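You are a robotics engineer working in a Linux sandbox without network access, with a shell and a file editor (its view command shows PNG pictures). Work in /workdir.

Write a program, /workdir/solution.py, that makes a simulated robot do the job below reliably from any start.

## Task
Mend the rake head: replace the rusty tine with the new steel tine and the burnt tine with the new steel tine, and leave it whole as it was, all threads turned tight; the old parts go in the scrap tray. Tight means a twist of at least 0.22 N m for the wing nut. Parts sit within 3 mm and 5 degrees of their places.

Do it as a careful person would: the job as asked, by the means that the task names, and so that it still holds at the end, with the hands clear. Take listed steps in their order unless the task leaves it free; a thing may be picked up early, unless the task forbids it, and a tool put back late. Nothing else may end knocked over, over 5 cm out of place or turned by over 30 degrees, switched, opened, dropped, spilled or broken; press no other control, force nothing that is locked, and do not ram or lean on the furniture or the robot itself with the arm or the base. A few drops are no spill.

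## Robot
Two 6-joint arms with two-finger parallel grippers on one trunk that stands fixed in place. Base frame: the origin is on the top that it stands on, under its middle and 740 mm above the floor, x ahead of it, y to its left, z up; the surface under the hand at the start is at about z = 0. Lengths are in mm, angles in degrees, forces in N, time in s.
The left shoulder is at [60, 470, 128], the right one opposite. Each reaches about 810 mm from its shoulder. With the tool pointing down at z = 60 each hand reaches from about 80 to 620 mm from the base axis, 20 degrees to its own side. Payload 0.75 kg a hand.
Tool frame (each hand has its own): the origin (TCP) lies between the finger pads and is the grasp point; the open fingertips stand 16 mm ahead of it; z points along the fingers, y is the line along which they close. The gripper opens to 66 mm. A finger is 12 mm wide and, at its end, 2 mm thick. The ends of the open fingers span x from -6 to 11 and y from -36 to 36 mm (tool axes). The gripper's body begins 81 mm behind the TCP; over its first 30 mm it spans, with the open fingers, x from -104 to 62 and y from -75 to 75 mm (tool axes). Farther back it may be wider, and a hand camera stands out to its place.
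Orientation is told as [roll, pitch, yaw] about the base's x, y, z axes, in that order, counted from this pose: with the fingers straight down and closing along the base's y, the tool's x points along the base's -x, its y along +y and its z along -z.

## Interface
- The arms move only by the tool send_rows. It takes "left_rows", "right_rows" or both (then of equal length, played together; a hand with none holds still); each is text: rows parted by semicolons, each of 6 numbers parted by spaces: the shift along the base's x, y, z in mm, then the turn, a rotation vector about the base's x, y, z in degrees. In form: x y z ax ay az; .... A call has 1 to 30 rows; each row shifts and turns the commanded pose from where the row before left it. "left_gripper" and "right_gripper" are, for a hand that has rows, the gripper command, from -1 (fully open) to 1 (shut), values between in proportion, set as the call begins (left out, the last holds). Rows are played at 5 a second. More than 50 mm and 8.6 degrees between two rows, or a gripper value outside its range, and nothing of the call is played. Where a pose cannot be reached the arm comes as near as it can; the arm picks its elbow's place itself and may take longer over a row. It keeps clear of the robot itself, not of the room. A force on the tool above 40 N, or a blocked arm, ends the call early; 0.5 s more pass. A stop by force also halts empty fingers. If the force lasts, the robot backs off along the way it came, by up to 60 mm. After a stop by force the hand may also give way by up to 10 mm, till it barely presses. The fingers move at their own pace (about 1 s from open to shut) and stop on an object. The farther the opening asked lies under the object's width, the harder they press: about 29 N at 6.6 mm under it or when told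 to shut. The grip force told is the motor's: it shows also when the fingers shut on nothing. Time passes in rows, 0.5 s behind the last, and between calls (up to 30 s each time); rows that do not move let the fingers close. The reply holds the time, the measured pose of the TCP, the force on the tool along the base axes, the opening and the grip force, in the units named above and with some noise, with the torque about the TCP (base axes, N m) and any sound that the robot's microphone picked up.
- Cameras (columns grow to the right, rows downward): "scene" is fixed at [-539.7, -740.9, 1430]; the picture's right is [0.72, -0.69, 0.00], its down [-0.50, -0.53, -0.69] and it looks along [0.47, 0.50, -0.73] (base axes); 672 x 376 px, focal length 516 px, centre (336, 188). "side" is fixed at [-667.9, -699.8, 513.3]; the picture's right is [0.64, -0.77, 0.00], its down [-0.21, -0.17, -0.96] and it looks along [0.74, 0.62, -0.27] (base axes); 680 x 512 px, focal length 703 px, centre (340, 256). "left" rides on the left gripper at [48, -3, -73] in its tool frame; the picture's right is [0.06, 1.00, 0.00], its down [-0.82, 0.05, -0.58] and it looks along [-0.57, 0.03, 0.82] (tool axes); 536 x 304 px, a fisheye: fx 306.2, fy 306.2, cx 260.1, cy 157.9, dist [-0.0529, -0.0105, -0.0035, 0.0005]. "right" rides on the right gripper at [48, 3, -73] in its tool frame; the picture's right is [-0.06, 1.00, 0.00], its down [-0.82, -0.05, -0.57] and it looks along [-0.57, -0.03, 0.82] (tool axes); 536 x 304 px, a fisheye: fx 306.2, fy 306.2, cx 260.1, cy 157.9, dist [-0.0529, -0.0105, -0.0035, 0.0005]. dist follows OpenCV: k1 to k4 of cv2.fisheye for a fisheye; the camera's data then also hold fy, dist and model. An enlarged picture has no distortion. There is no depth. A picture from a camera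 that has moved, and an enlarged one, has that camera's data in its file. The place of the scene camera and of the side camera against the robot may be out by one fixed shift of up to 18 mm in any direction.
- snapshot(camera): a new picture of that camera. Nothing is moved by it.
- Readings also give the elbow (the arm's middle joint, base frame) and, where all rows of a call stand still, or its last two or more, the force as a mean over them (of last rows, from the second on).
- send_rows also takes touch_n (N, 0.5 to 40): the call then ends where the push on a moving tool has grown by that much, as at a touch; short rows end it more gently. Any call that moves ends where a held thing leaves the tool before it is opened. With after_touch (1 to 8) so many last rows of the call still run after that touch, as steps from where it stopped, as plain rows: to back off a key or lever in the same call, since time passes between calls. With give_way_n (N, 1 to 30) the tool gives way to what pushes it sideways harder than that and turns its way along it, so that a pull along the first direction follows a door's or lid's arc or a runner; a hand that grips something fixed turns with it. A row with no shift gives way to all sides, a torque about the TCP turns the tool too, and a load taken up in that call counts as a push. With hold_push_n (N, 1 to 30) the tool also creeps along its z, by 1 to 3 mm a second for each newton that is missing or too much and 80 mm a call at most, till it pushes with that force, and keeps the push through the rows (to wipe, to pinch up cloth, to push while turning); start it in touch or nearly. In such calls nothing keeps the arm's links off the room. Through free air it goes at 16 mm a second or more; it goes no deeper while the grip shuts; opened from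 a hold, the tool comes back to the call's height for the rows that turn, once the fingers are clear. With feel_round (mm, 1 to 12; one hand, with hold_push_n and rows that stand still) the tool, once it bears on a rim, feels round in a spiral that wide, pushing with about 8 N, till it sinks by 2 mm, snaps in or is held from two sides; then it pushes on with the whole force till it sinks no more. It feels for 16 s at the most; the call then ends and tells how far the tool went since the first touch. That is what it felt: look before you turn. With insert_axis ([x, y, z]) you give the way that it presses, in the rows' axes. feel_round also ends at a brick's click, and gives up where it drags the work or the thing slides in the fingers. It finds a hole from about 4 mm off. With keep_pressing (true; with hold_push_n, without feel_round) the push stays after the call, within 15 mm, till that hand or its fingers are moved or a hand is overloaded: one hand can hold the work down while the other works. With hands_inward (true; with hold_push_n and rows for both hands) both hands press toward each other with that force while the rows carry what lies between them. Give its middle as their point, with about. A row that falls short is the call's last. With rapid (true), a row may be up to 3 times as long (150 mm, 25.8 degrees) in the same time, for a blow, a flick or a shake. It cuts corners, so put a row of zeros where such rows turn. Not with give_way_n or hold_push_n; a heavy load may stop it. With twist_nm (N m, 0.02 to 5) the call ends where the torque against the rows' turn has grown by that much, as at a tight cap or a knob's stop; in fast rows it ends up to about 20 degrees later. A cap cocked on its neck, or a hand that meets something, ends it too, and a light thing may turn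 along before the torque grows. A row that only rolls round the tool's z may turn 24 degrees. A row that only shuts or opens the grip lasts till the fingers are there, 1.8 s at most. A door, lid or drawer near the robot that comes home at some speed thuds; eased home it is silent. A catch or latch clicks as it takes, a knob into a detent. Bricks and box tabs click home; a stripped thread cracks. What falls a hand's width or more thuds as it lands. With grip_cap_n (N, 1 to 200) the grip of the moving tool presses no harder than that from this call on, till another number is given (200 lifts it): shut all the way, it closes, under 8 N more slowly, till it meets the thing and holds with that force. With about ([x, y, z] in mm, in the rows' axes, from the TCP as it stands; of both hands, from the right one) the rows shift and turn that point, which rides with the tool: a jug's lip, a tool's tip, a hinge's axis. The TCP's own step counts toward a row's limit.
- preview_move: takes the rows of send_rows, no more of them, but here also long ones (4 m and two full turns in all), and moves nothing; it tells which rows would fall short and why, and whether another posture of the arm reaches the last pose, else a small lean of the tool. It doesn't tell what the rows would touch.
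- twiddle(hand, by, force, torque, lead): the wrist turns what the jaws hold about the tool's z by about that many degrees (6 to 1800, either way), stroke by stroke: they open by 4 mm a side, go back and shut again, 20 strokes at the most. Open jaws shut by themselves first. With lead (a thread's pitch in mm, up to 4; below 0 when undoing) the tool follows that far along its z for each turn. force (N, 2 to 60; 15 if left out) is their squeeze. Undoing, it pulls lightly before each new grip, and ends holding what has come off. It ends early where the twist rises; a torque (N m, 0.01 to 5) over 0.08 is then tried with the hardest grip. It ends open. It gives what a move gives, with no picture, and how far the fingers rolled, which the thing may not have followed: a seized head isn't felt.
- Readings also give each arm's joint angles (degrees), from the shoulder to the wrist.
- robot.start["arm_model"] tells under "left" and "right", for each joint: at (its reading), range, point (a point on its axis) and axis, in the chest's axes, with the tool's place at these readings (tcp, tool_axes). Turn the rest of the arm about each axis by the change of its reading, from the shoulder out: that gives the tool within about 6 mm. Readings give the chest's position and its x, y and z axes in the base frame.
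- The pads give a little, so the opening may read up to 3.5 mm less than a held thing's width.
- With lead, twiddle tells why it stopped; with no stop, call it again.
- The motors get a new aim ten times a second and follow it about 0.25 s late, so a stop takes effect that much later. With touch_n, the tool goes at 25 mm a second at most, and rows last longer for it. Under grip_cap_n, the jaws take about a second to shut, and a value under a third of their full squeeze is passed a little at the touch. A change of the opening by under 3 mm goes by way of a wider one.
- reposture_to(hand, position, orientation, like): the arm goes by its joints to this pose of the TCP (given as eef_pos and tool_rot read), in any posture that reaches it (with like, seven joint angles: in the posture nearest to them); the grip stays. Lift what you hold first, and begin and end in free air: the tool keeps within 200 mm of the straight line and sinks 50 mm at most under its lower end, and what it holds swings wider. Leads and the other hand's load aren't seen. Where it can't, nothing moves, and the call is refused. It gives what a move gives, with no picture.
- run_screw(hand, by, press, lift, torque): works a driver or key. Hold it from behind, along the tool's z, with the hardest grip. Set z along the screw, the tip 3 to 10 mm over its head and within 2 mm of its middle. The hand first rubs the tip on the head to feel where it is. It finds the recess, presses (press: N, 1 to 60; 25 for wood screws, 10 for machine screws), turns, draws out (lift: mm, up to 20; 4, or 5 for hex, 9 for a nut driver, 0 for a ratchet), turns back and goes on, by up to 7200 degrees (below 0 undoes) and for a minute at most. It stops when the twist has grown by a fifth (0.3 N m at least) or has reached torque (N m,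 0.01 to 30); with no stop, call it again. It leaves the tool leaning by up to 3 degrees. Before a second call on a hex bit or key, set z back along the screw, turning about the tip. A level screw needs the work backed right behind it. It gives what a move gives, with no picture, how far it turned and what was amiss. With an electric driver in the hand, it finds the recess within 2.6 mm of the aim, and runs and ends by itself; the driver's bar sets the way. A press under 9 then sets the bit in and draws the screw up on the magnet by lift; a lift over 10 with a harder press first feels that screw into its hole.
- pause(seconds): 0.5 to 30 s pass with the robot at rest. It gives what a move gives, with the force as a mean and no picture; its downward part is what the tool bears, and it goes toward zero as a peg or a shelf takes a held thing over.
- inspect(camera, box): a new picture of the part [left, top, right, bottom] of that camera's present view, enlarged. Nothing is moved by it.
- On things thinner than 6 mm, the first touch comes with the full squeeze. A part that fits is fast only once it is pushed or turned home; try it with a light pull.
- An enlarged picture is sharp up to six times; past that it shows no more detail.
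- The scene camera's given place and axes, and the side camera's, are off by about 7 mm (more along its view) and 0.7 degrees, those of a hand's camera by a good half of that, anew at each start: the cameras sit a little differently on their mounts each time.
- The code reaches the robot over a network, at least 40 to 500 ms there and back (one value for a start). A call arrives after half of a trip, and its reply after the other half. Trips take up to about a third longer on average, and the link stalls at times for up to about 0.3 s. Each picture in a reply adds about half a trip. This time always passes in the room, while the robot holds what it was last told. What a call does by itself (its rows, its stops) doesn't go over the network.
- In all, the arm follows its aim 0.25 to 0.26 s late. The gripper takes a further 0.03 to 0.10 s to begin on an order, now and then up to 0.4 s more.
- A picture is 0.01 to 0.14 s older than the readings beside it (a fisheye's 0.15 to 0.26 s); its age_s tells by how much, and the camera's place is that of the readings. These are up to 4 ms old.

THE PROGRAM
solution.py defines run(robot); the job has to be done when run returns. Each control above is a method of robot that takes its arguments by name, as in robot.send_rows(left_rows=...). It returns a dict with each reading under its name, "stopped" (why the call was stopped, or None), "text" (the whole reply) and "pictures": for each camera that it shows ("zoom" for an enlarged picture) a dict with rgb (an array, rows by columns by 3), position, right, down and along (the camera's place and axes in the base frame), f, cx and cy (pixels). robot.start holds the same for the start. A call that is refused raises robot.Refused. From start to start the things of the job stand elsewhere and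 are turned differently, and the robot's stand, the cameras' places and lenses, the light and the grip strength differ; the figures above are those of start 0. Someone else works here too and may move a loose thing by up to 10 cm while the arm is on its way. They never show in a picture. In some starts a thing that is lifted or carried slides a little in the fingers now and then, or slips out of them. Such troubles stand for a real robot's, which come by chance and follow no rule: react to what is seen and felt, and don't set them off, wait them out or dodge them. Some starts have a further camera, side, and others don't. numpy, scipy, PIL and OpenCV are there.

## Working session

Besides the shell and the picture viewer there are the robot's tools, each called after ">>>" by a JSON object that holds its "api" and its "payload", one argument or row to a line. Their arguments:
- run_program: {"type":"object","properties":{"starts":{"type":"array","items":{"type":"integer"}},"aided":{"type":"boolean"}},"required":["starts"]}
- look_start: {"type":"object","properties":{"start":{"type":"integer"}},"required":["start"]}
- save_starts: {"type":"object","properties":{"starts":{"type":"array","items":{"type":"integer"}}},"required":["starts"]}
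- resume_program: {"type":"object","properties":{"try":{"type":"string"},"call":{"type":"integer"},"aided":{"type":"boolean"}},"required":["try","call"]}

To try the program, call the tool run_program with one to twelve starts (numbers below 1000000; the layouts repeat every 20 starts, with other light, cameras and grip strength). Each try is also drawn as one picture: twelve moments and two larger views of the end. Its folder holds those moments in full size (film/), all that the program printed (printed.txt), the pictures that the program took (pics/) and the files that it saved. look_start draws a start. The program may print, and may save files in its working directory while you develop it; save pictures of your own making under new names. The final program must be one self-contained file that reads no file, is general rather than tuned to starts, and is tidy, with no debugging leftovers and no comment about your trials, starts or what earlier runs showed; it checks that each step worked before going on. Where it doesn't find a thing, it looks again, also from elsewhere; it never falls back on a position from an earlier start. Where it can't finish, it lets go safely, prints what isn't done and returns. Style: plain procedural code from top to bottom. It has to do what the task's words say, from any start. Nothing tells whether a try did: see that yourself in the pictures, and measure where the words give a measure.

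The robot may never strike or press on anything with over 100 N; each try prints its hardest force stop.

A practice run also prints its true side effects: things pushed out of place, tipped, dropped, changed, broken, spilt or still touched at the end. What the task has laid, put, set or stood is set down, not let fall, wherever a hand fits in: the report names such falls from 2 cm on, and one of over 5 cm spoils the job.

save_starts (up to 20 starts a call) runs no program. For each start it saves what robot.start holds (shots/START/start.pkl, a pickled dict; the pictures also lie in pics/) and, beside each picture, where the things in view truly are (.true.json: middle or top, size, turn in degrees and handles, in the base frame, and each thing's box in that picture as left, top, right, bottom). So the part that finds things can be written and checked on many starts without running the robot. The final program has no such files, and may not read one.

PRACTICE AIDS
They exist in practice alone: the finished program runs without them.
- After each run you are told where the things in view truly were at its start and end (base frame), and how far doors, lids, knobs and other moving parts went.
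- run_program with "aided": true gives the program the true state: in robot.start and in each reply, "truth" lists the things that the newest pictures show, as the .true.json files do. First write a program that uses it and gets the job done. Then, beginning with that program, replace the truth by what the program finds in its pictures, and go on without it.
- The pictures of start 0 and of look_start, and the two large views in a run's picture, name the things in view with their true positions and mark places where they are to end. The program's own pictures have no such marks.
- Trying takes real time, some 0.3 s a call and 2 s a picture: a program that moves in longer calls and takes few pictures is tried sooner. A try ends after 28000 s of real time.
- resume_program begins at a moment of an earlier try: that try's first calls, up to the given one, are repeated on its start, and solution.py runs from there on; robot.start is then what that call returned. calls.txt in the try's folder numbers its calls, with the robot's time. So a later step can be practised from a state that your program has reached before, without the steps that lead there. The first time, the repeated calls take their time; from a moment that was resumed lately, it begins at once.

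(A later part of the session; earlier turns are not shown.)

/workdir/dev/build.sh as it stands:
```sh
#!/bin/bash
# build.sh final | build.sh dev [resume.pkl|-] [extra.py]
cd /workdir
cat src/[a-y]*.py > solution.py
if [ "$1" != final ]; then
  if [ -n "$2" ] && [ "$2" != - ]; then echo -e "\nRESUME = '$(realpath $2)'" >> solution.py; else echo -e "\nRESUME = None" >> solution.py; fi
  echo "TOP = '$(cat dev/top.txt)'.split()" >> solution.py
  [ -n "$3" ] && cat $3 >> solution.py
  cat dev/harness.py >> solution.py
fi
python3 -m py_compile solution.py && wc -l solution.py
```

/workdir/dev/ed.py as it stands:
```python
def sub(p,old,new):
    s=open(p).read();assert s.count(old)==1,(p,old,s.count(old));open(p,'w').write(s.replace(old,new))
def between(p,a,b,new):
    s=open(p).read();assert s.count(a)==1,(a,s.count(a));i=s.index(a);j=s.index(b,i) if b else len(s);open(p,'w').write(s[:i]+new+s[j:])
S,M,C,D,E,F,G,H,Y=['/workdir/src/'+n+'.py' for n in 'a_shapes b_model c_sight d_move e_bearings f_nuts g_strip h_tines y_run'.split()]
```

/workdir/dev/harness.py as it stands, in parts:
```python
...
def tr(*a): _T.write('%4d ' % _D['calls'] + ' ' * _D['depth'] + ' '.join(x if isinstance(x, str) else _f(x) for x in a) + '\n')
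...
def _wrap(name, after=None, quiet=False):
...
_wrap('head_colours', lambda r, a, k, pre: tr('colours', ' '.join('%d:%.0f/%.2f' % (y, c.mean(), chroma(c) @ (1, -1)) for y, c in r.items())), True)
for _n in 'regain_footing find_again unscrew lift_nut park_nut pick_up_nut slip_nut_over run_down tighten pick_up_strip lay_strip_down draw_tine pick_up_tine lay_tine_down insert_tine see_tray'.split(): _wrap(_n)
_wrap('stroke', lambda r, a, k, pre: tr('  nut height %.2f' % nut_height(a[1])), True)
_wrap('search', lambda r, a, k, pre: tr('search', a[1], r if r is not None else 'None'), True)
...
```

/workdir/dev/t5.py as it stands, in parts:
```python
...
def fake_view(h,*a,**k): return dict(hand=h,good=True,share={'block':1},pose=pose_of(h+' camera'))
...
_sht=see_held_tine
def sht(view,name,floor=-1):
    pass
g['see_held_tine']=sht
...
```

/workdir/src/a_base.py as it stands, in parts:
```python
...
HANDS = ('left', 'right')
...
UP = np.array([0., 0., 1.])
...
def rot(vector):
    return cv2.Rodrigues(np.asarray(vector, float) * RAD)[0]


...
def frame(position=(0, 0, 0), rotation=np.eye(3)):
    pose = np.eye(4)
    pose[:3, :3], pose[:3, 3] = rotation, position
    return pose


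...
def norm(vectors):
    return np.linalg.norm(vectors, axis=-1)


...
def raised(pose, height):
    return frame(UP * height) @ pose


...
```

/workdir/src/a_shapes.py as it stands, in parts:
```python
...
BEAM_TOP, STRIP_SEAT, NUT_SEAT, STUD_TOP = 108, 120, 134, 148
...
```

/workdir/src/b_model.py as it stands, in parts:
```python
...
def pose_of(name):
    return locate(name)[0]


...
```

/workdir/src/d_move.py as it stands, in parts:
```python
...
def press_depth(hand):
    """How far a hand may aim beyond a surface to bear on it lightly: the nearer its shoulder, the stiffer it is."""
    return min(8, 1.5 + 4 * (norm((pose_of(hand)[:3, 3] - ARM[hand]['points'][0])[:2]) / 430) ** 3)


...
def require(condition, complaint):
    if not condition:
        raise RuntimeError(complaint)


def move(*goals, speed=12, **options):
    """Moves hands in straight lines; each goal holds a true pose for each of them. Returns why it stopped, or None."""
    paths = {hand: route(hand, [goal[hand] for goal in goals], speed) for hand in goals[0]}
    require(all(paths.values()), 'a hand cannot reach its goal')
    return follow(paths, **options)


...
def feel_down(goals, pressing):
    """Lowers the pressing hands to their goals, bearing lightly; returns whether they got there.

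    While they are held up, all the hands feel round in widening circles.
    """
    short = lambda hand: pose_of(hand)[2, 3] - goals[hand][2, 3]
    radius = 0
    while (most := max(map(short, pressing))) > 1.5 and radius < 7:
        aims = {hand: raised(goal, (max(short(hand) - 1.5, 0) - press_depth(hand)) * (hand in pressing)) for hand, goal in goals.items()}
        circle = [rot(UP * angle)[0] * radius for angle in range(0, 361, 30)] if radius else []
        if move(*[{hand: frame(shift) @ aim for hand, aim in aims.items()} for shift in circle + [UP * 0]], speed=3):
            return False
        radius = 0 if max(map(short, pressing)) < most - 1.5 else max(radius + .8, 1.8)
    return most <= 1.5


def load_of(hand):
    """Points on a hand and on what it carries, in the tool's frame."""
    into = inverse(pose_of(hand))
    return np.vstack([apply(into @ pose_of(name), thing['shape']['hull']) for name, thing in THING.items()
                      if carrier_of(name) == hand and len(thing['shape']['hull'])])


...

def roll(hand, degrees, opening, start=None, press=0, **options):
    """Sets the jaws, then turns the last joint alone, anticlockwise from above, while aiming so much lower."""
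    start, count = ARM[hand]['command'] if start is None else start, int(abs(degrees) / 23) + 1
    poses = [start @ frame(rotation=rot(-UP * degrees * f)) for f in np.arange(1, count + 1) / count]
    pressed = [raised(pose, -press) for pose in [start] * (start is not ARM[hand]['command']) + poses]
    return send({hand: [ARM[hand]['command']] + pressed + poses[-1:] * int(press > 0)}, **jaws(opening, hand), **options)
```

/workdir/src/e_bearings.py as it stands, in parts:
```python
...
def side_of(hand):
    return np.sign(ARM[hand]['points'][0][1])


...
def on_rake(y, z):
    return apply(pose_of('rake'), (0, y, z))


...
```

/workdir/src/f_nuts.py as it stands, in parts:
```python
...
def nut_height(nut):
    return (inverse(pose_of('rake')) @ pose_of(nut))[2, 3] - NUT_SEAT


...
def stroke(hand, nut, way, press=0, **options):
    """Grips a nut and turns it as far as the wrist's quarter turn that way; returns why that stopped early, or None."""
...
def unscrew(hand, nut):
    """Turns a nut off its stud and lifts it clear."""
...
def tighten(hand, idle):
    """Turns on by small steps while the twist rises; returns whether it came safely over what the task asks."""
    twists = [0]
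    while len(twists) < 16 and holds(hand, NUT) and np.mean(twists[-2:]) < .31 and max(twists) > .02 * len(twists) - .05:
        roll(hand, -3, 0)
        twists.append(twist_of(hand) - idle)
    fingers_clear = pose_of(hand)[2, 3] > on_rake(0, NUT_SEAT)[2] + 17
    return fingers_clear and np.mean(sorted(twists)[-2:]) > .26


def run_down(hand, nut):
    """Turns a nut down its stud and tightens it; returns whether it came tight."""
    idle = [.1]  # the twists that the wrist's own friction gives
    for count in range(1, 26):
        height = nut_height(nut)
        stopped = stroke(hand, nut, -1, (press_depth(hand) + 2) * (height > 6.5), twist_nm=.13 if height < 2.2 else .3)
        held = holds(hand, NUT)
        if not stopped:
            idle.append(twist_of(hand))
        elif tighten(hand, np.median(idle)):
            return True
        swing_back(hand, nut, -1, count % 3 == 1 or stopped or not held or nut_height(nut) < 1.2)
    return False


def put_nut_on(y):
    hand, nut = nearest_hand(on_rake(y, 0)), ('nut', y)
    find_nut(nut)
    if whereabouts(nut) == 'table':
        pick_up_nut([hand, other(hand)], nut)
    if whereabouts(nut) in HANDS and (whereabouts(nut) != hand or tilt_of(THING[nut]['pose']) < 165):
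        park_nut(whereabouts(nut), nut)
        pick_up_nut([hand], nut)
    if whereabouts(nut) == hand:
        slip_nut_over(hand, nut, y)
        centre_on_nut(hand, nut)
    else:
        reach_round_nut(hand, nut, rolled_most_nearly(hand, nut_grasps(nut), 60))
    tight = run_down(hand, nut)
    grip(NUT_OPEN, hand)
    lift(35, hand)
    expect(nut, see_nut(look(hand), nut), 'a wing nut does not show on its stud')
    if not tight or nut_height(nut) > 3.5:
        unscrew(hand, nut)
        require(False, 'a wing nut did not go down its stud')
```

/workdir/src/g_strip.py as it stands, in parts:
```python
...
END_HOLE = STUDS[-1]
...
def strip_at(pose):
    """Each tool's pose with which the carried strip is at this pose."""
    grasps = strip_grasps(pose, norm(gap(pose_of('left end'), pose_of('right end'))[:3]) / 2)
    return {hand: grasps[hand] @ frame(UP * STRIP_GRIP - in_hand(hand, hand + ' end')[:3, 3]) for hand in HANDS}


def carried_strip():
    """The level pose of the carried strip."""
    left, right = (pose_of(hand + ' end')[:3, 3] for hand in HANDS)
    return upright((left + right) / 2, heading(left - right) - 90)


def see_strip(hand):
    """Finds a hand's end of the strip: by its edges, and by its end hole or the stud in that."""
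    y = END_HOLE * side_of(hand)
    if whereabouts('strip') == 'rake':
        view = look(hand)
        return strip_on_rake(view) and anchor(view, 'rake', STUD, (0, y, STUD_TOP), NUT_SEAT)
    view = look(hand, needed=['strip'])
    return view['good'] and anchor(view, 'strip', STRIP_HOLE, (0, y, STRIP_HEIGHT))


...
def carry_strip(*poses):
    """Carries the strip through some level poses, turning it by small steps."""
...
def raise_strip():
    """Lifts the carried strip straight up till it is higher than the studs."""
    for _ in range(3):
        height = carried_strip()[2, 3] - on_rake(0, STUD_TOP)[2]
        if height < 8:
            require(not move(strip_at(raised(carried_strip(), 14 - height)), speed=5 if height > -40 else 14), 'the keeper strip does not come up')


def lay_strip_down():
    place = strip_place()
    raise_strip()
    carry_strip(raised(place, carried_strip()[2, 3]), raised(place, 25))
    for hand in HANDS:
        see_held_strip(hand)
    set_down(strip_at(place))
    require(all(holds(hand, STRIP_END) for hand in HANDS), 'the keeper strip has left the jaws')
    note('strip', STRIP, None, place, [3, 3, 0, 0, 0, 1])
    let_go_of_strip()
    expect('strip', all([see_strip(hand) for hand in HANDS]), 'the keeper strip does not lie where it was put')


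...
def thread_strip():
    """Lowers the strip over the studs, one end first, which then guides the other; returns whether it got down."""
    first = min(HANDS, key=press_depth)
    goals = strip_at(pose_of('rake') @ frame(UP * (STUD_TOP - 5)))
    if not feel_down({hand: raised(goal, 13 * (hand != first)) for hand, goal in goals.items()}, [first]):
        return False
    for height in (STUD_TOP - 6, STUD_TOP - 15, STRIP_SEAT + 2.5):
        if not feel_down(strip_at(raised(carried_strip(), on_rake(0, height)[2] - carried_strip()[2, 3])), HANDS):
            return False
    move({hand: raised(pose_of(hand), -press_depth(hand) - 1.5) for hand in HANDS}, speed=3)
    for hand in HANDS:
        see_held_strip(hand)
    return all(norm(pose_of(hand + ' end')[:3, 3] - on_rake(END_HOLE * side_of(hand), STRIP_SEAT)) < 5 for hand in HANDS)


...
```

```bash
cd /workdir/dev; python3 - <<'E'
from ed import *
sub(D,"def roll(hand, degrees, opening, start=None, press=0, **options):","def roll(hand, degrees, opening, start=None, press=0, pace=23, **options):")
sub(D,"int(abs(degrees) / 23) + 1","int(abs(degrees) / pace) + 1")
between(D,"    radius = 0\n    while (most","def load_of",'''    radius = 0
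    for _ in range(18):
        most = max(map(short, pressing))
        if most < 1.5 or radius > 7:
            break
        aims = {hand: raised(goal, (max(short(hand) - 1.5, 0) - press_depth(hand)) * (hand in pressing)) for hand, goal in goals.items()}
        circle = [rot(UP * angle)[0] * radius for angle in range(0, 361, 30)] if radius else []
        if move(*[{hand: frame(shift) @ aim for hand, aim in aims.items()} for shift in circle + [UP * 0]], speed=3):
            break
        radius = 0 if max(map(short, pressing)) < most - 1.5 else max(radius + .8, 1.8)
    return most < 1.5


''')
sub(F,"    return fingers_clear and np.mean(sorted(twists)[-2:]) > .26","    return fingers_clear and max(twists) > .28")
sub(F,'''        stopped = stroke(hand, nut, -1, (press_depth(hand) + 2) * (height > 6.5), twist_nm=.13 if height < 2.2 else .3)
''','''        care = dict(pace=8, twist_nm=.13) if height < 1.7 else dict(twist_nm=.3)
        stopped = stroke(hand, nut, -1, (press_depth(hand) + 2) * (height > 6.5), **care)
''')
between(F,"    if not tight or nut_height(nut) > 3.5:",None,'''    stuck = nut_height(nut) > 3.5
    if stuck:
        unscrew(hand, nut)
    require(tight and not stuck, 'a wing nut did not come tight on its stud')


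''')
sub(G,'''        height = carried_strip()[2, 3] - on_rake(0, STUD_TOP)[2]
        if height < 8:
            require(not move(strip_at(raised(carried_strip(), 14 - height)), speed=5 if height > -40 else 14), 'the keeper strip does not come up')
''','''        if min(pose_of(hand + ' end')[2, 3] for hand in HANDS) < on_rake(0, STUD_TOP + 6)[2]:
            require(not move(strip_at(strip_level(STUD_TOP + 14)), speed=7), 'the keeper strip does not come up')
''')
sub(G,'''def see_strip(hand):''','''def strip_level(height):
    """The pose right above or below the carried strip at a height of the rake."""
    return raised(carried_strip(), on_rake(0, height)[2] - carried_strip()[2, 3])


def see_strip(hand):''')
sub(G,"strip_at(raised(carried_strip(), on_rake(0, height)[2] - carried_strip()[2, 3])), HANDS","strip_at(strip_level(height)), HANDS")
sub(G,"carry_strip(raised(place, carried_strip()[2, 3]), raised(place, 25))","carry_strip(raised(place, STUD_TOP + 14), raised(place, 25))")
s=open('t5.py').read()
s=s.replace("def sht(view,name,floor=-1):\n    pass","def sht(h,name,floor=-1):\n    return fake_view(h)")
open('t5.py','w').write(s)
s=open('harness.py').read()
s=s.replace("for _n in 'regain_footing find_again","_wrap('feel_down', lambda r, a, k, pre: tr('  felt', str(r)))\nfor _n in 'thread_strip rise_clear regain_footing find_again")
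s=s.replace("_wrap('stroke',","_wrap('tighten', lambda r, a, k, pre: tr('  tight', str(r)), True)\n_wrap('stroke',")
open('harness.py','w').write(s)
E
(python3 t5.py 0 3 > o1.txt 2>&1 &  python3 t5.py 3 7 > o2.txt 2>&1; wait); cat o1.txt o2.txt
```

```text
310 100
trouble: the keeper strip does not go over the studs
Traceback (most recent call last):
  File "/workdir/src/y_run.py", line 43, in attempt
    return step(*arguments)
  File "/workdir/src/g_strip.py", line 163, in put_strip_on
    require(thread_strip(), 'the keeper strip does not go over the studs')
    ~~~~~~~^^^^^^^^^^^^^^^^^^^^^^^^^^^^^^^^^^^^^^^^^^^^^^^^^^^^^^^^^^^^^^^
  File "/workdir/src/d_move.py", line 167, in require
    raise RuntimeError(complaint)
RuntimeError: the keeper strip does not go over the studs

310 0
trouble: the keeper strip does not go over the studs
Traceback (most recent call last):
  File "/workdir/src/y_run.py", line 43, in attempt
    return step(*arguments)
  File "/workdir/src/g_strip.py", line 163, in put_strip_on
    require(thread_strip(), 'the keeper strip does not go over the studs')
    ~~~~~~~^^^^^^^^^^^^^^^^^^^^^^^^^^^^^^^^^^^^^^^^^^^^^^^^^^^^^^^^^^^^^^^
  File "/workdir/src/d_move.py", line 167, in require
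    raise RuntimeError(complaint)
RuntimeError: the keeper strip does not go over the studs

260 100
trouble: the keeper strip does not go over the studs
Traceback (most recent call last):
  File "/workdir/src/y_run.py", line 43, in attempt
    return step(*arguments)
  File "/workdir/src/g_strip.py", line 163, in put_strip_on
    require(thread_strip(), 'the keeper strip does not go over the studs')
    ~~~~~~~^^^^^^^^^^^^^^^^^^^^^^^^^^^^^^^^^^^^^^^^^^^^^^^^^^^^^^^^^^^^^^^
  File "/workdir/src/d_move.py", line 167, in require
    raise RuntimeError(complaint)
RuntimeError: the keeper strip does not go over the studs

260 50
trouble: the keeper strip does not go over the studs
Traceback (most recent call last):
  File "/workdir/src/y_run.py", line 43, in attempt
    return step(*arguments)
  File "/workdir/src/g_strip.py", line 163, in put_strip_on
    require(thread_strip(), 'the keeper strip does not go over the studs')
    ~~~~~~~^^^^^^^^^^^^^^^^^^^^^^^^^^^^^^^^^^^^^^^^^^^^^^^^^^^^^^^^^^^^^^^
  File "/workdir/src/d_move.py", line 167, in require
    raise RuntimeError(complaint)
RuntimeError: the keeper strip does not go over the studs

310 150
trouble: the keeper strip does not go over the studs
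Traceback (most recent call last):
  File "/workdir/src/y_run.py", line 43, in attempt
    return step(*arguments)
  File "/workdir/src/g_strip.py", line 163, in put_strip_on
    require(thread_strip(), 'the keeper strip does not go over the studs')
    ~~~~~~~^^^^^^^^^^^^^^^^^^^^^^^^^^^^^^^^^^^^^^^^^^^^^^^^^^^^^^^^^^^^^^^
  File "/workdir/src/d_move.py", line 167, in require
    raise RuntimeError(complaint)
RuntimeError: the keeper strip does not go over the studs

260 0
The rake head is mended.
ok 332 2591 15 [[60.0, -160.0], [60.0, 170.0], [75.0, 245.0]]
260 150
trouble: the keeper strip does not go over the studs
Traceback (most recent call last):
  File "/workdir/src/y_run.py", line 43, in attempt
    return step(*arguments)
  File "/workdir/src/g_strip.py", line 163, in put_strip_on
    require(thread_strip(), 'the keeper strip does not go over the studs')
    ~~~~~~~^^^^^^^^^^^^^^^^^^^^^^^^^^^^^^^^^^^^^^^^^^^^^^^^^^^^^^^^^^^^^^^
  File "/workdir/src/d_move.py", line 167, in require
    raise RuntimeError(complaint)
RuntimeError: the keeper strip does not go over the studs
```

```bash
cd /workdir/dev; python3 - <<'E'
from ed import *
sub(G,'''    return all(norm(pose_of(hand + ' end')[:3, 3] - on_rake(END_HOLE * side_of(hand), STRIP_SEAT)) < 5 for hand in HANDS)
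''','''    offsets = np.array([pose_of(hand + ' end')[:3, 3] - on_rake(END_HOLE * side_of(hand), STRIP_SEAT) for hand in HANDS])
    return offsets[:, 2].max() < 4 and norm(offsets[:, :2]).max() < 6
''')
E
(python3 t5.py 0 3 > o1.txt 2>&1 &  python3 t5.py 3 7 > o2.txt 2>&1; wait); cat o1.txt o2.txt; cat top.txt; grep -n "== step" ../runs/016_start84/trace.txt | tail -5
```

```text
310 100
The rake head is mended.
ok 324 2526 13 [[105.0, -145.0], [105.0, 155.0], [120.0, 245.0]]
310 0
The rake head is mended.
ok 334 2590 13 [[120.0, -235.0], [105.0, 155.0], [120.0, 245.0]]
260 100
The rake head is mended.
ok 326 2545 15 [[60.0, -160.0], [60.0, 170.0], [75.0, 245.0]]
260 50
The rake head is mended.
ok 324 2530 15 [[60.0, -160.0], [60.0, 170.0], [75.0, 245.0]]
310 150
The rake head is mended.
ok 321 2545 14 [[105.0, -145.0], [105.0, 155.0], [120.0, 245.0]]
260 0
The rake head is mended.
ok 332 2591 15 [[60.0, -160.0], [60.0, 170.0], [75.0, 245.0]]
260 150
The rake head is mended.
ok 321 2560 12 [[60.0, -160.0], [60.0, 170.0], [75.0, 245.0]]
attempt
633: 370 ==== step 10 fit_tine right first new tine -100 clock 813 real 1513
677: 402 ==== step 11 fit_tine left second new tine -20 clock 875 real 1626
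725: 432 ==== step 12 put_strip_on clock 939 real 1742
1669: 925 ==== step 13 empty_hands clock 1645 real 3865
1691: 934 ==== step 14 withdraw clock 1658 real 3901
```

```bash
cd /workdir; dev/build.sh dev
```

```text
2231 solution.py
```

>>> {"api": "run_program", "payload": {
  "starts": [100,104,107,114],
  "aided": true
}}

```text
start 100: the program ran to its end; ended at 2083 s after 934 calls; force stops 0; side effects: none; picture: runs/017_start100/film.png
truly, at the start (base frame, mm): steel tine middle [310.0, 240.0, 72.0], turned -90.0 degrees; steel tine middle [310.0, 200.0, 72.0], turned -90.0 degrees; steel tine middle [310.0, 160.0, 72.0], turned -90.0 degrees; steel tine middle [310.0, 120.0, 72.0], turned -90.0 degrees; steel tine middle [286.0, 474.0, 79.0], turned -90.0 degrees; steel tine middle [310.0, 40.0, 72.0], turned -90.0 degrees; steel tine middle [286.0, 418.0, 79.0], turned -90.0 degrees; steel tine middle [310.0, -40.0, 72.0], turned -90.0 degrees; keeper strip middle [310.0, 100.0, 127.0], turned -90.0 degrees; wing nut middle [310.0, 260.0, 144.0], turned -90.0 degrees; wing nut middle [310.0, 100.0, 144.0], turned -90.0 degrees; wing nut middle [310.0, -60.0, 144.0], turned -90.0 degrees; rusty tine middle [310.0, 80.0, 72.0], turned -90.0 degrees; burnt tine middle [310.0, 0.0, 72.0], turned -90.0 degrees; scrap tray top [310.0, -265.0, 4.0], turned -90.0 degrees; rake beam middle [375.0, 100.0, 114.0], turned -90.0 degrees
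truly, at the end (base frame, mm): steel tine middle [309.0, 241.0, 72.0], turned -89.0 degrees; steel tine middle [310.0, 201.0, 72.0], turned -88.0 degrees; steel tine middle [310.0, 161.0, 72.0], turned -89.0 degrees; steel tine middle [310.0, 121.0, 72.0], turned -90.0 degrees; steel tine middle [310.0, 1.0, 71.0], turned -90.0 degrees; steel tine middle [310.0, 41.0, 72.0], turned -90.0 degrees; steel tine middle [310.0, 81.0, 72.0], turned -90.0 degrees; steel tine middle [311.0, -39.0, 72.0], turned -90.0 degrees; steel tine middle [311.0, -79.0, 71.0], turned -90.0 degrees; keeper strip middle [311.0, 100.0, 127.0], turned -90.0 degrees; wing nut middle [310.0, 261.0, 145.0], turned -25.0 degrees; wing nut middle [310.0, 101.0, 145.0], turned 17.0 degrees; wing nut middle [310.0, -59.0, 144.0], turned 152.0 degrees; rusty tine middle [328.0, -273.0, 9.0], turned -92.0 degrees; burnt tine middle [287.0, -271.0, 9.0], turned -93.0 degrees; scrap tray top [310.0, -265.0, 4.0], turned -90.0 degrees
259 trouble: the scrap tray is not where it was
602 trouble: a hand met something
642 trouble: a hand met something
934 The rake head is mended.

start 104: the program ran to its end; ended at 1612 s after 743 calls; force stops 0; side effects: none; picture: runs/017_start104/film.png
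truly, at the start (base frame, mm): steel tine middle [310.0, 180.0, 72.0], turned -90.0 degrees; steel tine middle [310.0, 140.0, 72.0], turned -90.0 degrees; steel tine middle [310.0, 100.0, 72.0], turned -90.0 degrees; steel tine middle [310.0, 60.0, 72.0], turned -90.0 degrees; steel tine middle [310.0, 20.0, 72.0], turned -90.0 degrees; steel tine middle [286.0, 374.0, 79.0], turned -90.0 degrees; steel tine middle [310.0, -60.0, 72.0], turned -90.0 degrees; steel tine middle [286.0, 318.0, 79.0], turned -90.0 degrees; steel tine middle [310.0, -140.0, 72.0], turned -90.0 degrees; steel tine middle [310.0, -180.0, 72.0], turned -90.0 degrees; keeper strip middle [310.0, 0.0, 127.0], turned -90.0 degrees; wing nut middle [310.0, 160.0, 144.0], turned -90.0 degrees; wing nut middle [310.0, 0.0, 144.0], turned -90.0 degrees; wing nut middle [310.0, -160.0, 144.0], turned -90.0 degrees; rusty tine middle [310.0, -20.0, 72.0], turned -90.0 degrees; burnt tine middle [310.0, -100.0, 72.0], turned -90.0 degrees
truly, at the end (base frame, mm): steel tine middle [311.0, 179.0, 72.0], turned -89.0 degrees; steel tine middle [311.0, 139.0, 72.0], turned -89.0 degrees; steel tine middle [311.0, 99.0, 72.0], turned -89.0 degrees; steel tine middle [310.0, 59.0, 72.0], turned -90.0 degrees; steel tine middle [311.0, 19.0, 72.0], turned -90.0 degrees; steel tine middle [310.0, -20.0, 71.0], turned -91.0 degrees; steel tine middle [310.0, -60.0, 72.0], turned -90.0 degrees; steel tine middle [310.0, -101.0, 71.0], turned -91.0 degrees; steel tine middle [310.0, -140.0, 71.0], turned -90.0 degrees; steel tine middle [310.0, -181.0, 71.0], turned -90.0 degrees; keeper strip middle [311.0, 0.0, 127.0], turned -90.0 degrees; wing nut middle [311.0, 159.0, 145.0], turned -13.0 degrees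; wing nut middle [310.0, -1.0, 144.0], turned -77.0 degrees; wing nut middle [310.0, -161.0, 144.0], turned 175.0 degrees; rusty tine middle [342.0, -370.0, 9.0], turned -90.0 degrees; burnt tine middle [339.0, -384.0, 16.0], turned 127.0 degrees
322 trouble: a tine has left the jaws
339 trouble: a hand met something
743 The rake head is mended.

start 107: the program ran to its end; ended at 2412 s after 948 calls; force stops 3, the hardest at 52 N; side effects: none; picture: runs/017_start107/film.png
truly, at the start (base frame, mm): steel tine middle [310.0, 330.0, 72.0], turned -90.0 degrees; steel tine middle [310.0, 210.0, 72.0], turned -90.0 degrees; steel tine middle [310.0, 170.0, 72.0], turned -90.0 degrees; steel tine middle [286.0, 524.0, 79.0], turned -90.0 degrees; steel tine middle [310.0, 90.0, 72.0], turned -90.0 degrees; steel tine middle [286.0, 468.0, 79.0], turned -90.0 degrees; keeper strip middle [310.0, 150.0, 127.0], turned -90.0 degrees; wing nut middle [310.0, 310.0, 144.0], turned -90.0 degrees; wing nut middle [310.0, 150.0, 144.0], turned -90.0 degrees; wing nut middle [310.0, -10.0, 144.0], turned -90.0 degrees; rusty tine middle [310.0, 130.0, 72.0], turned -90.0 degrees; burnt tine middle [310.0, 50.0, 72.0], turned -90.0 degrees; scrap tray top [310.0, -215.0, 4.0], turned -90.0 degrees; rake beam middle [375.0, 150.0, 114.0], turned -90.0 degrees; scrap tray middle [310.0, -215.0, 15.0], turned -90.0 degrees
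truly, at the end (base frame, mm): steel tine middle [310.0, 331.0, 72.0], turned -90.0 degrees; steel tine middle [310.0, 211.0, 72.0], turned -90.0 degrees; steel tine middle [310.0, 171.0, 72.0], turned -90.0 degrees; steel tine middle [309.0, 51.0, 71.0], turned -90.0 degrees; steel tine middle [310.0, 91.0, 72.0], turned -90.0 degrees; steel tine middle [310.0, 130.0, 72.0], turned -90.0 degrees; keeper strip middle [310.0, 151.0, 127.0], turned -90.0 degrees; wing nut middle [310.0, 311.0, 145.0], turned 77.0 degrees; wing nut middle [310.0, 151.0, 145.0], turned 34.0 degrees; wing nut middle [310.0, -9.0, 144.0], turned 139.0 degrees; rusty tine middle [335.0, -216.0, 9.0], turned -90.0 degrees; burnt tine middle [288.0, -219.0, 9.0], turned -90.0 degrees; scrap tray top [310.0, -215.0, 4.0], turned -90.0 degrees; rake beam middle [375.0, 151.0, 114.0], turned -90.0 degrees; scrap tray middle [310.0, -215.0, 15.0], turned -90.0 degrees; leaflet middle [614.0, 493.0, 133.0], turned -86.0 degrees
537 trouble: a hand met something
575 trouble: a hand met something
605 trouble: a wing nut does not show between the jaws
624 trouble: a hand met something
663 trouble: a hand met something
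948 The rake head is mended.

start 114: the program ran to its end; ended at 2425 s after 1007 calls; force stops 0; side effects: none; picture: runs/017_start114/film.png
truly, at the start (base frame, mm): steel tine middle [260.0, 330.0, 72.0], turned -90.0 degrees; steel tine middle [260.0, 290.0, 72.0], turned -90.0 degrees; steel tine middle [260.0, 250.0, 72.0], turned -90.0 degrees; steel tine middle [260.0, 210.0, 72.0], turned -90.0 degrees; steel tine middle [260.0, 170.0, 72.0], turned -90.0 degrees; steel tine middle [236.0, 524.0, 79.0], turned -90.0 degrees; steel tine middle [260.0, 90.0, 72.0], turned -90.0 degrees; steel tine middle [236.0, 468.0, 79.0], turned -90.0 degrees; steel tine middle [260.0, 10.0, 72.0], turned -90.0 degrees; steel tine middle [260.0, -30.0, 72.0], turned -90.0 degrees; keeper strip middle [260.0, 150.0, 127.0], turned -90.0 degrees; wing nut middle [260.0, 310.0, 144.0], turned -90.0 degrees; wing nut middle [260.0, 150.0, 144.0], turned -90.0 degrees; wing nut middle [260.0, -10.0, 144.0], turned -90.0 degrees; rusty tine middle [260.0, 130.0, 72.0], turned -90.0 degrees; burnt tine middle [260.0, 50.0, 72.0], turned -90.0 degrees
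truly, at the end (base frame, mm): steel tine middle [259.0, 331.0, 71.0], turned -90.0 degrees; steel tine middle [259.0, 291.0, 72.0], turned -91.0 degrees; steel tine middle [259.0, 251.0, 72.0], turned -90.0 degrees; steel tine middle [259.0, 211.0, 72.0], turned -91.0 degrees; steel tine middle [259.0, 171.0, 72.0], turned -91.0 degrees; steel tine middle [260.0, 50.0, 71.0], turned -90.0 degrees; steel tine middle [259.0, 91.0, 72.0], turned -91.0 degrees; steel tine middle [259.0, 130.0, 72.0], turned -92.0 degrees; steel tine middle [260.0, 11.0, 72.0], turned -90.0 degrees; steel tine middle [260.0, -29.0, 72.0], turned -90.0 degrees; keeper strip middle [260.0, 151.0, 127.0], turned -90.0 degrees; wing nut middle [259.0, 311.0, 144.0], turned -79.0 degrees; wing nut middle [260.0, 151.0, 144.0], turned -109.0 degrees; wing nut middle [260.0, -9.0, 144.0], turned 19.0 degrees; rusty tine middle [286.0, -223.0, 9.0], turned -90.0 degrees; burnt tine middle [242.0, -220.0, 9.0], turned -90.0 degrees
581 trouble: a wing nut did not come tight on its stud
751 trouble: a wing nut did not come tight on its stud
1007 The rake head is mended.
```

```bash
cd /workdir; ls runs | tail -12; wc -l src/*.py; ls runs/017_start100 | head -30
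```

```text
014_start47
014_start51
015_start60
015_start65
016_start106
016_start80
016_start84
016_start87
017_start100
017_start104
017_start107
017_start114
   88 src/a_base.py
  122 src/a_shapes.py
  194 src/b_model.py
  395 src/c_sight.py
  285 src/d_move.py
  207 src/e_bearings.py
  258 src/f_nuts.py
  169 src/g_strip.py
  292 src/h_tines.py
  102 src/y_run.py
 2112 total
calls.txt
ck01_6.pkl
ck02_75.pkl
ck03_137.pkl
ck04_202.pkl
ck05_232.pkl
ck06_238.pkl
ck07_278.pkl
ck08_310.pkl
ck09_335.pkl
ck10_365.pkl
ck11_418.pkl
ck12_684.pkl
ck13_792.pkl
ck14_927.pkl
ck15_931.pkl
ck16_934.pkl
film
film.png
log.pkl
pics
printed.txt
s0002.pkl
s0004.pkl
s0006.pkl
s0009.pkl
s0014.pkl
s0019.pkl
s0030.pkl
s0044.pkl
```

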